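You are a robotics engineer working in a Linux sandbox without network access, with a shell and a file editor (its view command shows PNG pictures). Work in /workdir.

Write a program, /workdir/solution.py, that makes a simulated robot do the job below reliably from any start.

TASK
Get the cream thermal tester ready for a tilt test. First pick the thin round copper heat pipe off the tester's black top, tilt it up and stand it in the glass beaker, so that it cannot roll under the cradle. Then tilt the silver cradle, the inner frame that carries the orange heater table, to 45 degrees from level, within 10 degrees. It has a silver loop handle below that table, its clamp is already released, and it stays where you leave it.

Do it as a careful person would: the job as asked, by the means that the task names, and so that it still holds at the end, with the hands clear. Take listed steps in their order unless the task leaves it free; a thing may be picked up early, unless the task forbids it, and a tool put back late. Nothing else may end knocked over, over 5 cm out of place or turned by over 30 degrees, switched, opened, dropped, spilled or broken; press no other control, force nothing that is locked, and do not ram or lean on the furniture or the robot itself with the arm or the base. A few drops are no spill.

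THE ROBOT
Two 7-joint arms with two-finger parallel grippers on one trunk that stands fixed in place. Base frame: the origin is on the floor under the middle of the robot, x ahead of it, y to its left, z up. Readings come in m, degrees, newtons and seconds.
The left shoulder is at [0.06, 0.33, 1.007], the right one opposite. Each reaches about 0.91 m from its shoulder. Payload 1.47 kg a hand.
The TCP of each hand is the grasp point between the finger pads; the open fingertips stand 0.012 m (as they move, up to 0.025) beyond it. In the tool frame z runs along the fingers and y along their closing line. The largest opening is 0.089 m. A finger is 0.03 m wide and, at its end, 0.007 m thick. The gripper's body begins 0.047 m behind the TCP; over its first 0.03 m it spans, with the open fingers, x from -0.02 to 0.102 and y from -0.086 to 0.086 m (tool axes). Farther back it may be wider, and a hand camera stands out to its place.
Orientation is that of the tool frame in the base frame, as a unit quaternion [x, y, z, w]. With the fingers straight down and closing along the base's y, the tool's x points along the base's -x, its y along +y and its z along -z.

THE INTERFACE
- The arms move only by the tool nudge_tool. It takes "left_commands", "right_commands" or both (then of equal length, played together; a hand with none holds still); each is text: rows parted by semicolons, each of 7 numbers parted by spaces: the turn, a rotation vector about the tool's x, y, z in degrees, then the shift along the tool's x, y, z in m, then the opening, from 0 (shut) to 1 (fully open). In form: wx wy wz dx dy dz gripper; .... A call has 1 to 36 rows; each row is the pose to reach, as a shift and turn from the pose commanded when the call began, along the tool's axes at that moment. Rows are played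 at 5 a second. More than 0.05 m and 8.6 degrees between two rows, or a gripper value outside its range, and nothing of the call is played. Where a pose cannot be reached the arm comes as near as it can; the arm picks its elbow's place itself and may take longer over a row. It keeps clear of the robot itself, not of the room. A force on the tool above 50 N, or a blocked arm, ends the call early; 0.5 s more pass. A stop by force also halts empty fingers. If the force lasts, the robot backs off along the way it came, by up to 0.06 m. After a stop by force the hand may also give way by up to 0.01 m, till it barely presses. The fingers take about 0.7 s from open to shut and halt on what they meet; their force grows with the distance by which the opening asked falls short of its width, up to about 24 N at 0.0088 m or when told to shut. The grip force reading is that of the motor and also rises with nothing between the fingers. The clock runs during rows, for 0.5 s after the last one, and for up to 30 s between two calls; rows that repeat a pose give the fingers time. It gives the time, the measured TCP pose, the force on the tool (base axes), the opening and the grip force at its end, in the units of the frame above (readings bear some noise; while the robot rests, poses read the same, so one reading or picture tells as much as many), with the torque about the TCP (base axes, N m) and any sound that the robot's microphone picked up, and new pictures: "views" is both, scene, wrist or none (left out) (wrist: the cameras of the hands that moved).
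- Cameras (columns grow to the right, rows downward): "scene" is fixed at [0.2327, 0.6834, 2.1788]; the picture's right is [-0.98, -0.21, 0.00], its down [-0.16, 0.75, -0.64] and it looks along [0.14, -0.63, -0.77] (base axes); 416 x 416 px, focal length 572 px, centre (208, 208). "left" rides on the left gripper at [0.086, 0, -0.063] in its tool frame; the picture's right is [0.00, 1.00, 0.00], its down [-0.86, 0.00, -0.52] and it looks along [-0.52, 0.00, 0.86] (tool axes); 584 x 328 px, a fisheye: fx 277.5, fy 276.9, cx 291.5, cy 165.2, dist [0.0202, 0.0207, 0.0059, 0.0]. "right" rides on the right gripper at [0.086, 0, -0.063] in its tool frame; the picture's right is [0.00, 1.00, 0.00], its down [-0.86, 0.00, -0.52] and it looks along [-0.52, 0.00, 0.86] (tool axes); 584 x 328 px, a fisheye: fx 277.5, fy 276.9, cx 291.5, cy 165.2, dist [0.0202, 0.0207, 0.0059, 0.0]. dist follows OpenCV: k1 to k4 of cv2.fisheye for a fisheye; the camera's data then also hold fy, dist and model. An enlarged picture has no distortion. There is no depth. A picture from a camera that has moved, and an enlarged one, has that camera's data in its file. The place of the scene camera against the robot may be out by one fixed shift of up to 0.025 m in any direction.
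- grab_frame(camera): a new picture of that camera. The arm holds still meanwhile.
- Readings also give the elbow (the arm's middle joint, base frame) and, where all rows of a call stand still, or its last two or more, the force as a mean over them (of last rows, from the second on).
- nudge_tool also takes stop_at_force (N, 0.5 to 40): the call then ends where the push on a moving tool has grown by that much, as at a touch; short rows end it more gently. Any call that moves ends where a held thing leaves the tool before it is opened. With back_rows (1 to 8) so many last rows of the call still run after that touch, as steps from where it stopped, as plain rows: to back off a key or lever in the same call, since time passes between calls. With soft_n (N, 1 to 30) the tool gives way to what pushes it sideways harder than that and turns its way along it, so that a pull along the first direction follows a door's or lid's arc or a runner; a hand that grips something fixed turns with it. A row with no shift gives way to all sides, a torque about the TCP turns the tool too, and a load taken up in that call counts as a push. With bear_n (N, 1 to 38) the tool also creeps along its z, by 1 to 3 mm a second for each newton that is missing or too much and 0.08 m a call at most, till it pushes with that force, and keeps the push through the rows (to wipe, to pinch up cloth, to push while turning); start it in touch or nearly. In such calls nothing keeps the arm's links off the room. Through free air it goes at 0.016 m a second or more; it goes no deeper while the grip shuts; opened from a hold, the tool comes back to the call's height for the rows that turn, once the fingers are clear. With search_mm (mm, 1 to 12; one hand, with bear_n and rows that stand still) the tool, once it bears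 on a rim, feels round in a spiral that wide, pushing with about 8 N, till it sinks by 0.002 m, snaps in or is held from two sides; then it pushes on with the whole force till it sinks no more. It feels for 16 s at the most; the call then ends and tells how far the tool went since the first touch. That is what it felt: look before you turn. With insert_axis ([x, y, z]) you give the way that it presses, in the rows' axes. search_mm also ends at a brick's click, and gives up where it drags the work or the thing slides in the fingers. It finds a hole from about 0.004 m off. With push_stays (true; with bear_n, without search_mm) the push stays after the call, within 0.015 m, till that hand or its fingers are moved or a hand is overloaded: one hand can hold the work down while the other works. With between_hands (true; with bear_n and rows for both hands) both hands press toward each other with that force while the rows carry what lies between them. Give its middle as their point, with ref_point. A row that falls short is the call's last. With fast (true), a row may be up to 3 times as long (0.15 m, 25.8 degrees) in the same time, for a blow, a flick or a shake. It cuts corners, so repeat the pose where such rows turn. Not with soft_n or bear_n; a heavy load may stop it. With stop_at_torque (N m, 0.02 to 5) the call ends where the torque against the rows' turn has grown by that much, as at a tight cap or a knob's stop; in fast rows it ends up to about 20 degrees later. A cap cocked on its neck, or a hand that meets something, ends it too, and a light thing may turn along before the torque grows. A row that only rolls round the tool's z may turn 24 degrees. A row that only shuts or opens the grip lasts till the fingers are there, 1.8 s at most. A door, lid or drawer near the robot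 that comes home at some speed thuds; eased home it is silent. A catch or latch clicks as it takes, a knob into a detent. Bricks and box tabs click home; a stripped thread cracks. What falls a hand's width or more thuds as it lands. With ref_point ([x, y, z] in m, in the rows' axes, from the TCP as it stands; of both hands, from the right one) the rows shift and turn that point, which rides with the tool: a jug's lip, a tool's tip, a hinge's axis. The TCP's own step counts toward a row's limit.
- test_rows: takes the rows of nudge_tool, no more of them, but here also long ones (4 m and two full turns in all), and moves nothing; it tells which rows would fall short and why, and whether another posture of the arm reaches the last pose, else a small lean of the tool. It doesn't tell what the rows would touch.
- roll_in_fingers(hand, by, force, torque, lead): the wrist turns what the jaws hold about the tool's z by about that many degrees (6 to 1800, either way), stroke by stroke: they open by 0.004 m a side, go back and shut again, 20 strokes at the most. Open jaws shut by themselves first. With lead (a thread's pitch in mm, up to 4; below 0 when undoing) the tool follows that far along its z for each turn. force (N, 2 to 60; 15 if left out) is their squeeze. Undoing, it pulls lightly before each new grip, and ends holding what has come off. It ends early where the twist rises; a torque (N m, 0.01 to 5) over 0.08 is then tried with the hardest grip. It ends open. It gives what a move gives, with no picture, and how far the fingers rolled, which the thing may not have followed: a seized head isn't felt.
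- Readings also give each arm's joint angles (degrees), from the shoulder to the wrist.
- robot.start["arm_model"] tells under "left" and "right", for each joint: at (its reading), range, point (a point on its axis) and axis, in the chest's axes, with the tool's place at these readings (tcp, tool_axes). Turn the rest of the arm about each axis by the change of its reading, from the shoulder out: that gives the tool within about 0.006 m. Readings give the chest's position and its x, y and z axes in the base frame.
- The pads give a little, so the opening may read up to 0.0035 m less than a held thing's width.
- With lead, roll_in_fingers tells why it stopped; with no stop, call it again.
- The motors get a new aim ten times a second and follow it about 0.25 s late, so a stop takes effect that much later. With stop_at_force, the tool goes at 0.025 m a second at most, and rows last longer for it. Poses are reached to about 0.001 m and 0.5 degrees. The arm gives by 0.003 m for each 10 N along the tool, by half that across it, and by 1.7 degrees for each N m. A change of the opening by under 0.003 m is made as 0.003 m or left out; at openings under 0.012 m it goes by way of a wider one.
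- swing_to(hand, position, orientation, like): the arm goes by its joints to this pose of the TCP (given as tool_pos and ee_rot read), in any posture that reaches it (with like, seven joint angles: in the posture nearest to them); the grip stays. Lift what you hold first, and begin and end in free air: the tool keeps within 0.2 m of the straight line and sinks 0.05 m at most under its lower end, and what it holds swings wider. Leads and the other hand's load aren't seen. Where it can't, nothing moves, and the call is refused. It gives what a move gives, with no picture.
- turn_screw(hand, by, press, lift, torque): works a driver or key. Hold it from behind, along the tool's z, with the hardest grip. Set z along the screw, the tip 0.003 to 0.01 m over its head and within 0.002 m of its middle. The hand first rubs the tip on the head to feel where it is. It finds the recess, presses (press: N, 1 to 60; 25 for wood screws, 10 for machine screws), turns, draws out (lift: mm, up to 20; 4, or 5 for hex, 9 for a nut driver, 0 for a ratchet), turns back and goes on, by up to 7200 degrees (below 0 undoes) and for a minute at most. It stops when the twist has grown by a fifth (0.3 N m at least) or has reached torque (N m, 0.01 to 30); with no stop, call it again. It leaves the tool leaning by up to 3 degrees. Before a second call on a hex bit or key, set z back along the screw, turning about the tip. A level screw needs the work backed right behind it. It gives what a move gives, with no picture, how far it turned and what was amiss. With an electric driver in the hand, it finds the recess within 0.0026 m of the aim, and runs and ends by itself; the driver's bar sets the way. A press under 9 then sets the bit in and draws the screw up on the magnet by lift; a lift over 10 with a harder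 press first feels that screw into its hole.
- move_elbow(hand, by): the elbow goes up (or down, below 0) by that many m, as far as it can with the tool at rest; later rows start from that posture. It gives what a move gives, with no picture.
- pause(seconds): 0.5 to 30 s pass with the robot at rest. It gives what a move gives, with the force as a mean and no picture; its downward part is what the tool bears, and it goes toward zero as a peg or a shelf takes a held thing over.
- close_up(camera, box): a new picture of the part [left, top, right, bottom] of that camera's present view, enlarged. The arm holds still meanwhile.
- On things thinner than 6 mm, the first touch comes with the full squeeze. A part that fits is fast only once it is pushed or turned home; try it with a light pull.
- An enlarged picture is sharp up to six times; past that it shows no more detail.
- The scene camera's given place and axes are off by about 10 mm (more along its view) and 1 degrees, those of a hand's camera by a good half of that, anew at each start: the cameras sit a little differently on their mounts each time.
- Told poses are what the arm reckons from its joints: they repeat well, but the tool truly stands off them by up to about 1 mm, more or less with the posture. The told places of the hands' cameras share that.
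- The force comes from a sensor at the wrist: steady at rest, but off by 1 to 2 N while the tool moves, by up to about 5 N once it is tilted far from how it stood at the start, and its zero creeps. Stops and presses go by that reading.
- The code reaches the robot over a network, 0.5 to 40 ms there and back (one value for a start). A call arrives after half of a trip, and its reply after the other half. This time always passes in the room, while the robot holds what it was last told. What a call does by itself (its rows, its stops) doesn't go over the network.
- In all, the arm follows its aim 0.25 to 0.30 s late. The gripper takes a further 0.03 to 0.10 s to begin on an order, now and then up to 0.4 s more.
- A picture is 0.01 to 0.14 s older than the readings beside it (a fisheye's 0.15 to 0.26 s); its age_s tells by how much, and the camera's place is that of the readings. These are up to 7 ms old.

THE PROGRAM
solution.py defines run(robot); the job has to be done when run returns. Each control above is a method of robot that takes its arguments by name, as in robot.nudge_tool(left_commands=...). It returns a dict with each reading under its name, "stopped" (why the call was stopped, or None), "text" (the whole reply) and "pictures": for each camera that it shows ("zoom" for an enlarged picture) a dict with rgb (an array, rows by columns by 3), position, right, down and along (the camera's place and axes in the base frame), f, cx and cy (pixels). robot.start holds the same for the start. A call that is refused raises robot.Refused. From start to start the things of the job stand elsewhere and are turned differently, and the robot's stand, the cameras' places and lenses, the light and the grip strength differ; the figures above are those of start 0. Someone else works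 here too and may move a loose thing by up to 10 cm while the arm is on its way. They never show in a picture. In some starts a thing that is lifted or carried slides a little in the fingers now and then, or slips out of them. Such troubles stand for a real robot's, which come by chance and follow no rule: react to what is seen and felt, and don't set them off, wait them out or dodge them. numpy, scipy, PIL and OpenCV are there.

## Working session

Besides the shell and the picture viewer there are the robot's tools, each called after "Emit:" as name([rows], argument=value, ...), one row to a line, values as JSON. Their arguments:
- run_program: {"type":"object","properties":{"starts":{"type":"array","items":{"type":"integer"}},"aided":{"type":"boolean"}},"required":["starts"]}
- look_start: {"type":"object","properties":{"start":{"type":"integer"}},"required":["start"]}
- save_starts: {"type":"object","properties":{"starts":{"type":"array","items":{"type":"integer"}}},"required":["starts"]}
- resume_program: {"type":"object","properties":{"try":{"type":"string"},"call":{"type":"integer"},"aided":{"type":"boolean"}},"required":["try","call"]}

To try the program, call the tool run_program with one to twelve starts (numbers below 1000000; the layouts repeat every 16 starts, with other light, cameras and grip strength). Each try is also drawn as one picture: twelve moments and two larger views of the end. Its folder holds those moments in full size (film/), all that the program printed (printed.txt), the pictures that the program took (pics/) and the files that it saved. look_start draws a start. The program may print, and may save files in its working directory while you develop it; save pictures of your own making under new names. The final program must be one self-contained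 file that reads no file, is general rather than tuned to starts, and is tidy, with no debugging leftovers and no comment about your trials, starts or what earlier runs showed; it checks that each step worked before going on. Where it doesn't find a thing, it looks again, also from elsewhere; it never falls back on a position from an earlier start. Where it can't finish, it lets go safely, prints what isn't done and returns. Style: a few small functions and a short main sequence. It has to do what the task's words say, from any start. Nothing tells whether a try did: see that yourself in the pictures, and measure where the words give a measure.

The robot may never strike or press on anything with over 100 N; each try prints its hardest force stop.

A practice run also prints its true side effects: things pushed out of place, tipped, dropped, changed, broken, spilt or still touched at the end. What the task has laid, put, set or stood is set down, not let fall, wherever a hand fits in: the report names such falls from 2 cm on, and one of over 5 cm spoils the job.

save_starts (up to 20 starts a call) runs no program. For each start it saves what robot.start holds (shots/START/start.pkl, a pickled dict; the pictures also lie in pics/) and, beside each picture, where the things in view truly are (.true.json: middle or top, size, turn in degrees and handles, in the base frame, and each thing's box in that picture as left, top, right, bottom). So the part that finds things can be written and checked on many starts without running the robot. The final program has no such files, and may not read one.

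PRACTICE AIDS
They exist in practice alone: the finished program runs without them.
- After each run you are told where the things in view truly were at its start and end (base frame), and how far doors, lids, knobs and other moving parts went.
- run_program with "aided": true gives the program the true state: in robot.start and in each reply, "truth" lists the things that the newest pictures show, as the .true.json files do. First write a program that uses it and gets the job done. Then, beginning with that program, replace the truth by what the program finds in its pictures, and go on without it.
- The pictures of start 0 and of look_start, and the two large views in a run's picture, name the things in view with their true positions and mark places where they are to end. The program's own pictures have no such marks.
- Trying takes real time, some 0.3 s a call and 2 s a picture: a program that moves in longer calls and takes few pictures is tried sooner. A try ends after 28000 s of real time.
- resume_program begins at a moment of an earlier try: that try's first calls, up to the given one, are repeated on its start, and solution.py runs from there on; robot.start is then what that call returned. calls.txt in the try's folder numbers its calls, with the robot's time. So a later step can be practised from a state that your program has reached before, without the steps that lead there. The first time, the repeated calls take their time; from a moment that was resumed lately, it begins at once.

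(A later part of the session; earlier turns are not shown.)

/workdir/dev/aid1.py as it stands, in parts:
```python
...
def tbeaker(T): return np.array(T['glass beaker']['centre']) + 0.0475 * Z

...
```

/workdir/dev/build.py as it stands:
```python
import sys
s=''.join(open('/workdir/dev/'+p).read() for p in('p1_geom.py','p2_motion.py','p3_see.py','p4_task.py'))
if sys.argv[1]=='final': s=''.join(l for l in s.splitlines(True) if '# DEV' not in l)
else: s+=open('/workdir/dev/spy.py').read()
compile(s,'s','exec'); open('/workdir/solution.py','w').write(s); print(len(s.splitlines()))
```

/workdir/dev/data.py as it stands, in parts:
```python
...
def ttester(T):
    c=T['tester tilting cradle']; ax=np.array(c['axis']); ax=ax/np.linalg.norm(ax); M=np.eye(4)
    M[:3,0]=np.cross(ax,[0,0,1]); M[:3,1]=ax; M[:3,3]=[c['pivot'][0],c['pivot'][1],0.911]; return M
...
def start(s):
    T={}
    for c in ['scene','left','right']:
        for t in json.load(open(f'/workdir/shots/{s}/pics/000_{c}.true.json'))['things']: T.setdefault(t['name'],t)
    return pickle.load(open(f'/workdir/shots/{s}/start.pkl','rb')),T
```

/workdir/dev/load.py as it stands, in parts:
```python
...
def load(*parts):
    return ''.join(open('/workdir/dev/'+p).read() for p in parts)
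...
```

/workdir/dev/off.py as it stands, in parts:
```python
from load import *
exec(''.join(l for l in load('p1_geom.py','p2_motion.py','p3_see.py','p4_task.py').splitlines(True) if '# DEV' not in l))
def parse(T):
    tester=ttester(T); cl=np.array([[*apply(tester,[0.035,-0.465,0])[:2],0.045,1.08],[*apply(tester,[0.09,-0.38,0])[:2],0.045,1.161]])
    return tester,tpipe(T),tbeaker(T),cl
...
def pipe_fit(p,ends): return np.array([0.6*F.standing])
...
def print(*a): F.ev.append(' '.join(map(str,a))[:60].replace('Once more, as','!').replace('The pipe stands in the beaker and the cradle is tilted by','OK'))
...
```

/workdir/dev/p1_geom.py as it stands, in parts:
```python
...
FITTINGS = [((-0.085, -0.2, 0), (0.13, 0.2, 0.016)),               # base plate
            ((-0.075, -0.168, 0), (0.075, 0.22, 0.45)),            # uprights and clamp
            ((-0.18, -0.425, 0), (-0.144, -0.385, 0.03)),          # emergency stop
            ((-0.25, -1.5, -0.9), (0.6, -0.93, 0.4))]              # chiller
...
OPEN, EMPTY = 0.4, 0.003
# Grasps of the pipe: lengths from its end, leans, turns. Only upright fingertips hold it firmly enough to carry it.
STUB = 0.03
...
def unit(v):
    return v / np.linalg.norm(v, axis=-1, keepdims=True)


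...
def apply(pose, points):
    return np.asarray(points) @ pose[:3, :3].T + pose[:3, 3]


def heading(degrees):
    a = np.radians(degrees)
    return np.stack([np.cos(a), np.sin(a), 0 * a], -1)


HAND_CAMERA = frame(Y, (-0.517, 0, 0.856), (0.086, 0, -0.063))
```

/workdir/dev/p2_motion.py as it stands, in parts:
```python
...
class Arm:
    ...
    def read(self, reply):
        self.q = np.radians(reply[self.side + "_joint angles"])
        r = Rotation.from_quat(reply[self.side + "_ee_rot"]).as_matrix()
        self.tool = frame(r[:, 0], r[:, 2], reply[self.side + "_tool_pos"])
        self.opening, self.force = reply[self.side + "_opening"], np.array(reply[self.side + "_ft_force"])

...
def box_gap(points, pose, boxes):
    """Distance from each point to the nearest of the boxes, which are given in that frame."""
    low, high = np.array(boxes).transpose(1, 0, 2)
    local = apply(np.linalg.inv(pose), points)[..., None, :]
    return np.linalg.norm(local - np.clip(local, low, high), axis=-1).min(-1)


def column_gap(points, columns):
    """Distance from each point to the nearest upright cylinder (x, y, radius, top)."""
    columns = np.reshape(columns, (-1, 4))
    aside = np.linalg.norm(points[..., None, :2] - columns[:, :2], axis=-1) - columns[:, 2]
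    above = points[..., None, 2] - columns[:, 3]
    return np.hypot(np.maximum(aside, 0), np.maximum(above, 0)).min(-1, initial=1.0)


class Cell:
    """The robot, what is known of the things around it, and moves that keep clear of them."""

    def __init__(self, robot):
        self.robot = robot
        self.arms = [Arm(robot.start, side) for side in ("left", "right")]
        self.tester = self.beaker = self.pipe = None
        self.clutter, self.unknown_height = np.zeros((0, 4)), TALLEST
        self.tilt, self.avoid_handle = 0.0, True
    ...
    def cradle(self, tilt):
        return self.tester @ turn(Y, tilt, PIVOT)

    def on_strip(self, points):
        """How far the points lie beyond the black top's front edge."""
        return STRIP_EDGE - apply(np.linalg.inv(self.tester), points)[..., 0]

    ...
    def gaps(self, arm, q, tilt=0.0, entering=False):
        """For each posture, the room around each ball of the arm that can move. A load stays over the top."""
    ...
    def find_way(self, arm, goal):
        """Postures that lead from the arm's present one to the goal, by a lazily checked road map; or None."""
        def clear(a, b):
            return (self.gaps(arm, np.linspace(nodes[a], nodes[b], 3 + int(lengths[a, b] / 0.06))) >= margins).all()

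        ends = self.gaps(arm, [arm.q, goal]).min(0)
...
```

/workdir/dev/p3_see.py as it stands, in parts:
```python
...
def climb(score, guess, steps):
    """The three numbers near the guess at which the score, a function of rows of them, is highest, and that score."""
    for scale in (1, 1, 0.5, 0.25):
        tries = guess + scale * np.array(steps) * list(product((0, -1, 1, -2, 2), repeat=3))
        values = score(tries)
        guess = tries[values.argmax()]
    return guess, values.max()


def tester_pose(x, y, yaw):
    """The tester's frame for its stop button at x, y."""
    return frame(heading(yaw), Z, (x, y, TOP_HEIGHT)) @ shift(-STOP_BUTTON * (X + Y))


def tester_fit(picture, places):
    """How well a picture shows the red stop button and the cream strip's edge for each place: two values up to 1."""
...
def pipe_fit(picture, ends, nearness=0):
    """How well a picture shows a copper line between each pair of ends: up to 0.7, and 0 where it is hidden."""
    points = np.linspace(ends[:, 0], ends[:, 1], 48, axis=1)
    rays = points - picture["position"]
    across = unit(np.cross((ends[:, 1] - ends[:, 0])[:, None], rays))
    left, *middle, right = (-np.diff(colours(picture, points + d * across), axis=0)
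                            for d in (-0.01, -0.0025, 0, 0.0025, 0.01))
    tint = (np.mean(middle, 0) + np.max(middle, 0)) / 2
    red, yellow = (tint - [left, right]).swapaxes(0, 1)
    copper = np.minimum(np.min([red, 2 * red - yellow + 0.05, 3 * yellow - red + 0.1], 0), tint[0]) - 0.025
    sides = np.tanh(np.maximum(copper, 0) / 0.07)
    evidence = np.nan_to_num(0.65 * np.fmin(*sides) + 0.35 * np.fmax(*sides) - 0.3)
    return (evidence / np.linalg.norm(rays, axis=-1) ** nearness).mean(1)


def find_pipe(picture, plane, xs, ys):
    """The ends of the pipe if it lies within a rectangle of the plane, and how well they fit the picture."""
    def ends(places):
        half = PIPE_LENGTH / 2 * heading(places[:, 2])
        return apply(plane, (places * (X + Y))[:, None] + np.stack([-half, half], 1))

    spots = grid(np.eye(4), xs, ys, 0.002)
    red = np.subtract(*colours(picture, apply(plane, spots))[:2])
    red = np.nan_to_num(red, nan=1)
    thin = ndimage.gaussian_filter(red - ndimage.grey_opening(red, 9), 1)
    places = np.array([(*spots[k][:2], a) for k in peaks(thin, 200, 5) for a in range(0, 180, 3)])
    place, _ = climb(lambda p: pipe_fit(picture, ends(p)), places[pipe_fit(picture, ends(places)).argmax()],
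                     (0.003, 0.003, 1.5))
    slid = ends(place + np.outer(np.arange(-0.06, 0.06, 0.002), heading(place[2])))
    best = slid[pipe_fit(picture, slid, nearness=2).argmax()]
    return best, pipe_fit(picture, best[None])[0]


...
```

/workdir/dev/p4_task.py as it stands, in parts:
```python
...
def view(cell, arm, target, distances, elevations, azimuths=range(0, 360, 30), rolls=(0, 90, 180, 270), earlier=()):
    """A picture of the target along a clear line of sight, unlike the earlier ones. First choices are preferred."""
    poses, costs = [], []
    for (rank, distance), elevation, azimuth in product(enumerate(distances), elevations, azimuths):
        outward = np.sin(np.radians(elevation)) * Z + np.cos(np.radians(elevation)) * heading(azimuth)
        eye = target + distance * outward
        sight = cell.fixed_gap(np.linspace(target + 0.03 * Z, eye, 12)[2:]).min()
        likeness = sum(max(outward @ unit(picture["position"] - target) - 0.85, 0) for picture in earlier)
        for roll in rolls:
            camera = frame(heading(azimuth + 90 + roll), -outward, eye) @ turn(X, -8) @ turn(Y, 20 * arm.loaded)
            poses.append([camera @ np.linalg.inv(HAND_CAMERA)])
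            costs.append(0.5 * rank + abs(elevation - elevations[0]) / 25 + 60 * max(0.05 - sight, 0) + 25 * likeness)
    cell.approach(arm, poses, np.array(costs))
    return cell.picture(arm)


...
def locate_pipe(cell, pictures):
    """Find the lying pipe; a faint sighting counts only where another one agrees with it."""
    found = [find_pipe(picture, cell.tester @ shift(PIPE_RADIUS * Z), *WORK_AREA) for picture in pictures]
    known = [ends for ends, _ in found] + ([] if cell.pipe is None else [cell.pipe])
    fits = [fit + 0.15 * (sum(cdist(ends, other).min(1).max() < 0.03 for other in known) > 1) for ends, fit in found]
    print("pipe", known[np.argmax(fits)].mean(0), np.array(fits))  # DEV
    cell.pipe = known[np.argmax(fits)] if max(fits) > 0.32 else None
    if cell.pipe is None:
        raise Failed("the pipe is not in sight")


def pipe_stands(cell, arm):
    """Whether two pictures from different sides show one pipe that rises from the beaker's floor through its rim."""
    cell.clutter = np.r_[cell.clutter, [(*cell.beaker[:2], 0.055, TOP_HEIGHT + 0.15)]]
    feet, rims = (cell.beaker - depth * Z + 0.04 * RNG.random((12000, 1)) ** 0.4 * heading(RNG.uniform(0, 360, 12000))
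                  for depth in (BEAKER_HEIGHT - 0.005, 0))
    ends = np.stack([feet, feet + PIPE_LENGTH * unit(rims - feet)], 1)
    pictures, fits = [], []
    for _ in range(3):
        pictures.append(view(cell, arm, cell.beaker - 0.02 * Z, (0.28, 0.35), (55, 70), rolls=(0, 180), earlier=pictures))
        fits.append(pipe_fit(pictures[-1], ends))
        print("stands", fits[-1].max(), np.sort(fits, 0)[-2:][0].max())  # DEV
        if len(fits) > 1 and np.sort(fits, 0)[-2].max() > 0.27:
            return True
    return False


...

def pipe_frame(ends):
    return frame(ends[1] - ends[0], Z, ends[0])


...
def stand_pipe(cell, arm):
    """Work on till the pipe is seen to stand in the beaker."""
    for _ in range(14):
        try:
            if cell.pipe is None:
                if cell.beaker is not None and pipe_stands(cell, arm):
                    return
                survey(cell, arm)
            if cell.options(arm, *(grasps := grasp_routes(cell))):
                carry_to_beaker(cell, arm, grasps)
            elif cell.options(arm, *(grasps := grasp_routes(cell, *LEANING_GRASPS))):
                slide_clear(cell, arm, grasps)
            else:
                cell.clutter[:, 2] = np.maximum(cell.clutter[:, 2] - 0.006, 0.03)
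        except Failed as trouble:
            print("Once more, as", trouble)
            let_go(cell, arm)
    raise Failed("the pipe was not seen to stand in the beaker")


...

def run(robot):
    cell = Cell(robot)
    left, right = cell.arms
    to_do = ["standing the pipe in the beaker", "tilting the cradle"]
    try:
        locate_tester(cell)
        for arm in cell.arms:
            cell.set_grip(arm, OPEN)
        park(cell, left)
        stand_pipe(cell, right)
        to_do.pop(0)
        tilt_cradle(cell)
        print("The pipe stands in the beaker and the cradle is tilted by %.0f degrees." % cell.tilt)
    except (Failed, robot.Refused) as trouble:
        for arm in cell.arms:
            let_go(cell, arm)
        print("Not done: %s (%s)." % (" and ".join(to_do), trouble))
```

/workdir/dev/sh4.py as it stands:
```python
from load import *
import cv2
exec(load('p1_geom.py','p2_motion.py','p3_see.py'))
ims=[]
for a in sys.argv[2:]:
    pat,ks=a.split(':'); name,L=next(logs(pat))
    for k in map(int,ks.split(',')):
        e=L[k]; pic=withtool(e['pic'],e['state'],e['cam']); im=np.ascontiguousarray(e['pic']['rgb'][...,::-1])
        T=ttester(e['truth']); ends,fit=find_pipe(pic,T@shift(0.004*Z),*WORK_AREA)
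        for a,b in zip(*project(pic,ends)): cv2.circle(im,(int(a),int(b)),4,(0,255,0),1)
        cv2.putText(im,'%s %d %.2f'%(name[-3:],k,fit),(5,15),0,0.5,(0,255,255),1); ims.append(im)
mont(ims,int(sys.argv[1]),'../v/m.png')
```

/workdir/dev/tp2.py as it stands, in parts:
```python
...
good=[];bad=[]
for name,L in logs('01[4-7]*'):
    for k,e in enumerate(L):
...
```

View /workdir/v/m.png

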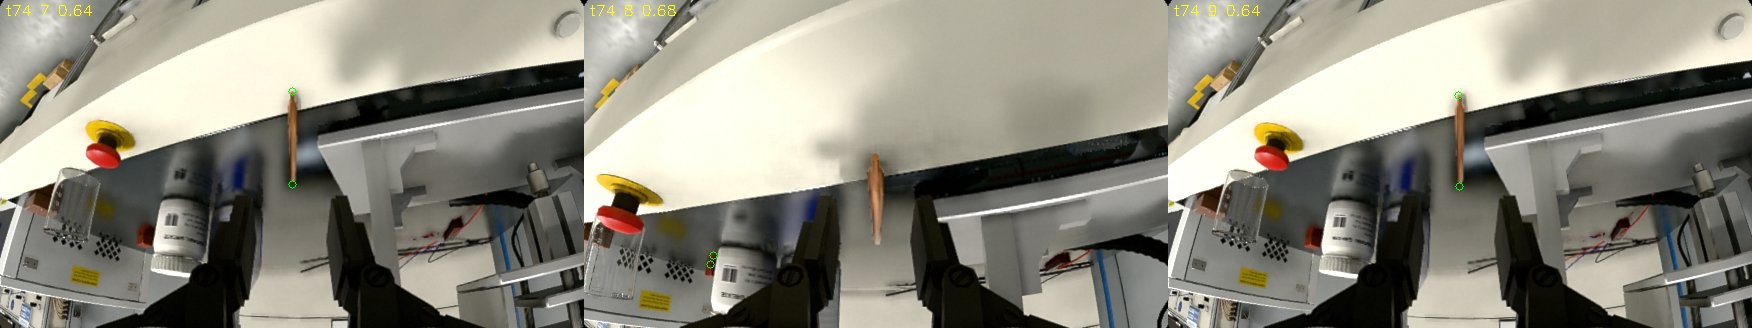

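```bash
cd /workdir/dev; python3 - <<'E'
def sub(f,a,b):
    s=open(f).read(); assert s.count(a)==1,(f,a,s.count(a)); open(f,'w').write(s.replace(a,b))
sub('p3_see.py','''    return (evidence / np.linalg.norm(rays, axis=-1) ** nearness).mean(1)
''','''    spread = np.linalg.norm(unit(rays[:, 0]) - unit(rays[:, -1]), axis=-1)
    return (evidence / np.linalg.norm(rays, axis=-1) ** nearness).mean(1) * np.minimum(spread / 0.15, 1)
''')
sub('p3_see.py','up to 0.7, and 0 where it is hidden."""','up to 0.7; 0 if hidden or end-on."""')
sub('p4_task.py','''            poses.append([camera @ np.linalg.inv(HAND_CAMERA)])
            costs.append(0.5 * rank + abs(elevation - elevations[0]) / 25 + 60 * max(0.05 - sight, 0) + 25 * likeness)
''','''            poses.append([camera @ np.linalg.inv(HAND_CAMERA)])
            overhang = max(cell.on_strip(poses[-1][0][:3, 3]) + 0.08, 0) if arm.loaded else 0
            costs.append(0.5 * rank + abs(elevation - elevations[0]) / 25 + 60 * max(0.05 - sight, 0) + 25 * likeness
                         + 10 * overhang)
''')
sub('p4_task.py','''                cell.clutter[:, 2] = np.maximum(cell.clutter[:, 2] - 0.006, 0.03)
''','''                cell.clutter[:, 2] = np.maximum(cell.clutter[:, 2] - 0.006, 0.03)
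                locate_pipe(cell, [view(cell, arm, cell.pipe.mean(0), (0.3, 0.38), (70, 55))])
''')
E
cat > mv1.py <<'E'
from load import *
import re
exec(load('p1_geom.py','p2_motion.py','p3_see.py'))
for f in sorted(glob.glob('/workdir/runs/0*/trace.txt')):
    n=int(f.split('start')[1].split('/')[0]); T=start(n%16)[1]
    try: t=ttester(T)
    except Exception: continue
    for l in open(f):
        m=re.search(r'MOVED.*round heat pipe (\[.*?\]) -> (\[.*?\]) (\S+) (\S+)',l)
        if not m or 'slide' in l or 'let_go' in l: continue
        a,b=np.array(eval(m[1])),np.array(eval(m[2]))
        if max(a[2],b[2])<0.92 and min(a[2],b[2])>0.9 and np.linalg.norm(a-b)>0.03:
            P=b+np.outer(np.linspace(-0.08,0.08,33),heading(float(m[4]))); loc=apply(np.linalg.inv(t),P)
            cl=[[*apply(t,[0.043,-0.465,0])[:2],0.043,2],[*apply(t,[0.085,-0.392,0])[:2],0.038,2]]
            print(f.split('/')[3],n%16,'d %.3f'%np.linalg.norm(a-b),'dyaw',round(float(m[4])-float(m[3])),'plate %.3f stop %.3f clutter %.3f xmin %.3f'%(box_gap(P,t,FITTINGS[:1]).min(),box_gap(P,t,FITTINGS[2:3]).min(),column_gap(P,cl).min(),loc[:,0].min()),'beaker %.3f'%(np.linalg.norm((P-tbeaker(T))[:,:2],axis=1).min()-0.0355) if 'glass beaker' in T else '')
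E
python3 mv1.py; OMP_NUM_THREADS=1 python3 sh4.py 3 019_start74:7,8,9; sed -i "s/logs('01\[4-7\]\*')/logs('01[4-9]*')/" tp2.py; OMP_NUM_THREADS=1 python3 tp2.py -1
```

```text
009_start18 2 d 0.067 dyaw 0 plate 0.106 stop 0.239 clutter 0.042 xmin 0.083 beaker 0.111
009_start19 3 d 0.097 dyaw 6 plate 0.088 stop 0.063 clutter 0.083 xmin -0.081 beaker 0.155
009_start23 7 d 0.063 dyaw -1 plate 0.034 stop 0.114 clutter 0.245 xmin -0.171 beaker 0.174
009_start23 7 d 0.030 dyaw 0 plate 0.023 stop 0.086 clutter 0.219 xmin -0.160 beaker 0.146
011_start32 0 d 0.060 dyaw -2 plate 0.006 stop 0.059 clutter 0.174 xmin -0.139 beaker 0.254
011_start35 3 d 0.057 dyaw 0 plate 0.062 stop 0.000 clutter 0.181 xmin -0.183 beaker 0.223
011_start43 11 d 0.063 dyaw -2 plate 0.016 stop 0.218 clutter 0.262 xmin -0.115 beaker 0.110
013_start33 1 d 0.062 dyaw 1 plate 0.216 stop 0.066 clutter 0.081 xmin -0.096 beaker 0.057
013_start40 8 d 0.064 dyaw 0 plate 0.024 stop 0.220 clutter 0.120 xmin 0.023 beaker 0.251
017_start52 4 d 0.054 dyaw 12 plate 0.000 stop 0.270 clutter 0.280 xmin -0.212 beaker 0.439
017_start56 8 d 0.080 dyaw -7 plate 0.108 stop 0.168 clutter 0.044 xmin 0.008 beaker 0.181
017_start60 12 d 0.079 dyaw 3 plate 0.171 stop 0.000 clutter 0.106 xmin -0.204 beaker 0.231
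018_start41 9 d 0.079 dyaw 0 plate 0.032 stop 0.166 clutter 0.267 xmin -0.167 beaker 0.185
018_start58 10 d 0.069 dyaw 0 plate 0.023 stop 0.171 clutter 0.178 xmin -0.211 beaker 0.296
019_start67 3 d 0.059 dyaw -3 plate 0.030 stop 0.058 clutter 0.125 xmin -0.093 beaker 0.228
019_start70 6 d 0.067 dyaw 17 plate 0.043 stop 0.148 clutter 0.057 xmin -0.108 beaker 0.345
019_start73 9 d 0.068 dyaw 0 plate 0.016 stop 0.027 clutter 0.177 xmin -0.150 beaker 0.125
019_start74 10 d 0.059 dyaw 0 plate 0.080 stop 0.140 clutter 0.035 xmin -0.051 beaker 0.251
-1.0 345 [(0.16, '60', 9, 'grip'), (0.19, '77', 4, 'surv'), (0.2, '60', 15, 'surv'), (0.2, '70', 8, 'corr'), (0.25, '49', 32, 'surv'), (0.25, '58', 8, 'corr'), (0.25, '60', 23, 'surv'), (0.26, '37', 3, 'surv'), (0.26, '58', 9, 'grip'), (0.3, '52', 8, 'corr'), (0.3, '60', 30, 'surv'), (0.31, '49', 41, 'surv'), (0.31, '50', 3, 'surv'), (0.31, '66', 3, 'surv'), (0.31, '73', 4, 'surv'), (0.32, '49', 23, 'surv')]
28 [(0.37, '49', 4, 'surv', 0.05, 0.0), (0.36, '41', 6, 'loca', 0.07, 0.0), (0.29, '68', 6, 'loca', 0.04, 0.0), (0.16, '60', 8, 'corr', 0.48, 0.34), (0.15, '51', 7, 'loca', 0.56, 0.28), (0.14, '57', 6, 'loca', 0.04, 0.01), (0.13, '51', 16, 'loca', 0.57, 0.29), (0.12, '60', 6, 'loca', 0.15, 0.01), (0.12, '49', 6, 'loca', 0.12, 0.02), (0.11, '63', 6, 'loca', 0.45, 0.24), (0.09, '60', 24, 'loca', 0.49, 0.33), (0.05, '59', 23, 'surv', 1.08, 0.34), (0.04, '76', 6, 'loca', 0.41, 0.26), (0.04, '60', 16, 'loca', 0.69, 0.16)]
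```

```bash
cd /workdir/dev; sed -i 's/if max(fits) > 0.32 else/if max(fits) > 0.3 else/' p4_task.py; grep -n '.\{121,\}' p1_geom.py p2_motion.py p3_see.py p4_task.py | grep -v DEV; python3 -m pyflakes --version 2>&1 | head -1
```

```text
p2_motion.py:160:                cost[live] += 1500 * (np.maximum(0.05 - gaps, 0) ** 2).sum(1) + jump + 8 * (np.maximum(0.4 - slack, 0) ** 2).sum(1)
p2_motion.py:204:                    way.extend(np.linspace(nodes[path[0]], nodes[path[k]], 2 + int(lengths[path[0], path[k]] / 0.9))[1:])
p3_see.py:22:    return (near < np.minimum(far, 1)) & (far * abs(y) > half - 0.004) & (near * abs(y) < half + 0.016 + 0.5 * (tips - near * z))
p3_see.py:89:    place, _ = climb(lambda places: sum(sum(tester_fit(picture, places)) for picture in pictures), guess, (0.004, 0.004, 0.6))
p3_see.py:141:    """For each point of a level grid, how well the pictures show the beaker's rim and floor, give or take some cells."""
p4_task.py:97:        pictures.append(view(cell, arm, cell.beaker - 0.02 * Z, (0.28, 0.35), (55, 70), rolls=(0, 180), earlier=pictures))
p4_task.py:285:    """Ways to take the handle's bar between the pads, swing it up and back off; their costs; the cradle's turn on the way."""
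python3.13: No module named pyflakes
```

```bash
cd /workdir/dev; python3 - <<'E'
def sub(f,a,b):
    s=open(f).read(); assert s.count(a)==1,(f,a,s.count(a)); open(f,'w').write(s.replace(a,b))
sub('p1_geom.py','# Grasps of the pipe: lengths from its end, leans, turns. Only upright fingertips hold it firmly enough to carry it.',
 '# The pipe is carried by an upright hand, a stub\'s length from its end. A leaning hand (stubs, leans, turns)\n# only draws it out of a tight place.')
sub('p2_motion.py','''                cost[live] += 1500 * (np.maximum(0.05 - gaps, 0) ** 2).sum(1) + jump + 8 * (np.maximum(0.4 - slack, 0) ** 2).sum(1)
''','''                cost[live] += 1500 * shortfall(gaps, 0.05) + 8 * shortfall(slack, 0.4) + jump
''')
sub('p2_motion.py','''class Cell:''','''def shortfall(values, wanted):
    """For each row, the sum of the squares by which its values fall short."""
    return (np.maximum(wanted - values, 0) ** 2).sum(1)


class Cell:''')
sub('p2_motion.py','''        def clear(a, b):
            return (self.gaps(arm, np.linspace(nodes[a], nodes[b], 3 + int(lengths[a, b] / 0.06))) >= margins).all()
''','''        def line(a, b, step):
            return np.linspace(nodes[a], nodes[b], 2 + int(lengths[a, b] / step))

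        def clear(a, b):
            return (self.gaps(arm, line(a, b, 0.055)) >= margins).all()
''')
sub('p2_motion.py','way.extend(np.linspace(nodes[path[0]], nodes[path[k]], 2 + int(lengths[path[0], path[k]] / 0.9))[1:])','way.extend(line(path[0], path[k], 0.9)[1:])')
sub('p3_see.py','''    return (near < np.minimum(far, 1)) & (far * abs(y) > half - 0.004) & (near * abs(y) < half + 0.016 + 0.5 * (tips - near * z))
''','''    inner, outer = half - 0.004, half + 0.016 + 0.5 * (tips - near * z)
    return (near < np.minimum(far, 1)) & (far * abs(y) > inner) & (near * abs(y) < outer)
''')
sub('p3_see.py','''    place, _ = climb(lambda places: sum(sum(tester_fit(picture, places)) for picture in pictures), guess, (0.004, 0.004, 0.6))
    return tester_pose(*place)
''','''    place = climb(lambda p: sum(sum(tester_fit(picture, p)) for picture in pictures), guess, (0.004, 0.004, 0.6))
    return tester_pose(*place)
''')
sub('p3_see.py','is highest, and that score."""','is highest."""')
sub('p3_see.py','''        values = score(tries)
        guess = tries[values.argmax()]
    return guess, values.max()
''','''        guess = tries[score(tries).argmax()]
    return guess
''')
sub('p3_see.py','''    place, _ = climb(lambda p: pipe_fit(picture, ends(p)), places[pipe_fit(picture, ends(places)).argmax()],
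                     (0.003, 0.003, 1.5))
''','''    guess = places[pipe_fit(picture, ends(places)).argmax()]
    place = climb(lambda p: pipe_fit(picture, ends(p)), guess, (0.003, 0.003, 1.5))
''')
sub('p3_see.py',"For each point of a level grid, how well the pictures show the beaker's rim and floor, give or take some cells.","For each point of a level grid, how well the pictures show the beaker's rim and floor, within slack cells.")
sub('p4_task.py','''    pictures, fits = [], []
    for _ in range(3):
        pictures.append(view(cell, arm, cell.beaker - 0.02 * Z, (0.28, 0.35), (55, 70), rolls=(0, 180), earlier=pictures))
''','''    middle, pictures, fits = cell.beaker - 0.02 * Z, [], []
    for _ in range(3):
        pictures.append(view(cell, arm, middle, (0.28, 0.35), (55, 70), rolls=(0, 180), earlier=pictures))
''')
sub('p4_task.py',"Ways to take the handle's bar between the pads, swing it up and back off; their costs; the cradle's turn on the way.","Ways to take the handle's bar, swing it up and back off; their costs; and the cradle's turn along them.")
sub('p4_task.py','''def pipe_frame(ends):
''','''def pipe_frame(ends):
    """The pose at the lying pipe's first end, with its x axis along the pipe."""
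''')
sub('p4_task.py','''def run(robot):
''','''def run(robot):
    """Find the tester, stand the pipe in the beaker, and only then tilt the cradle."""
''')
E
python3 build.py final; grep -n '.\{121,\}\|DEV\|print' ../solution.py; export OMP_NUM_THREADS=1; (timeout 560 python3 off.py 5 0 2 4 6 8 > o1.txt 2>&1 & timeout 560 python3 off.py 5 9 10 11 13 15 > o2.txt 2>&1; wait); cat o1.txt o2.txt | cut -c1-200; python3 - <<'E'
import ast,re
s=open('/workdir/solution.py').read()
names=[n.name for n in ast.walk(ast.parse(s)) if isinstance(n,(ast.FunctionDef,ast.ClassDef))]+re.findall(r'\b[A-Z][A-Z_]{2,}\b',s)+['islice','product','cv2','ndimage','fftconvolve','dijkstra','cdist']
print([n for n in set(names) if len(re.findall(r'\b'+n+r'\b',s))<2])
E
```

```text
886
808:            print("Once more, as", trouble)
882:        print("The pipe stands in the beaker and the cradle is tilted by %.0f degrees." % cell.tilt)
886:        print("Not done: %s (%s)." % (" and ".join(to_do), trouble))
0 [ 0.01 -0.35 -0.09 -0.47] 25 carry OK 46 12
2 [ 0.13 -0.27 -0.03 -0.29] 37 slide 0.03 slide 0.03 slide 0.03 slide 0.03 carry OK 46 25
4 [-0.15 -0.15 -0.04 -0.27] 25 carry OK 46 12
6 [-0.15 -0.19 -0.03 -0.31] 32 carry OK 46 11
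8 [ 0.05 -0.26  0.2  -0.24] 31 slide 0.06 slide 0.03 slide 0.03 carry OK 46 23
9 [-0.15 -0.07 -0.2  -0.22] 32 carry OK 46 11
10 [ 0.06 -0.32 -0.09 -0.26] 28 carry OK 46 13
11 [-0.11 -0.25 -0.1  -0.09] 31 slide 0.05 carry OK 46 15
13 [-0.11 -0.2   0.04 -0.27] 32 carry OK 46 13
15 [-0.16 -0.11 -0.09 -0.25] 29 slide 0.06 carry OK 46 15
['INTER_LINEAR', 'run']
```

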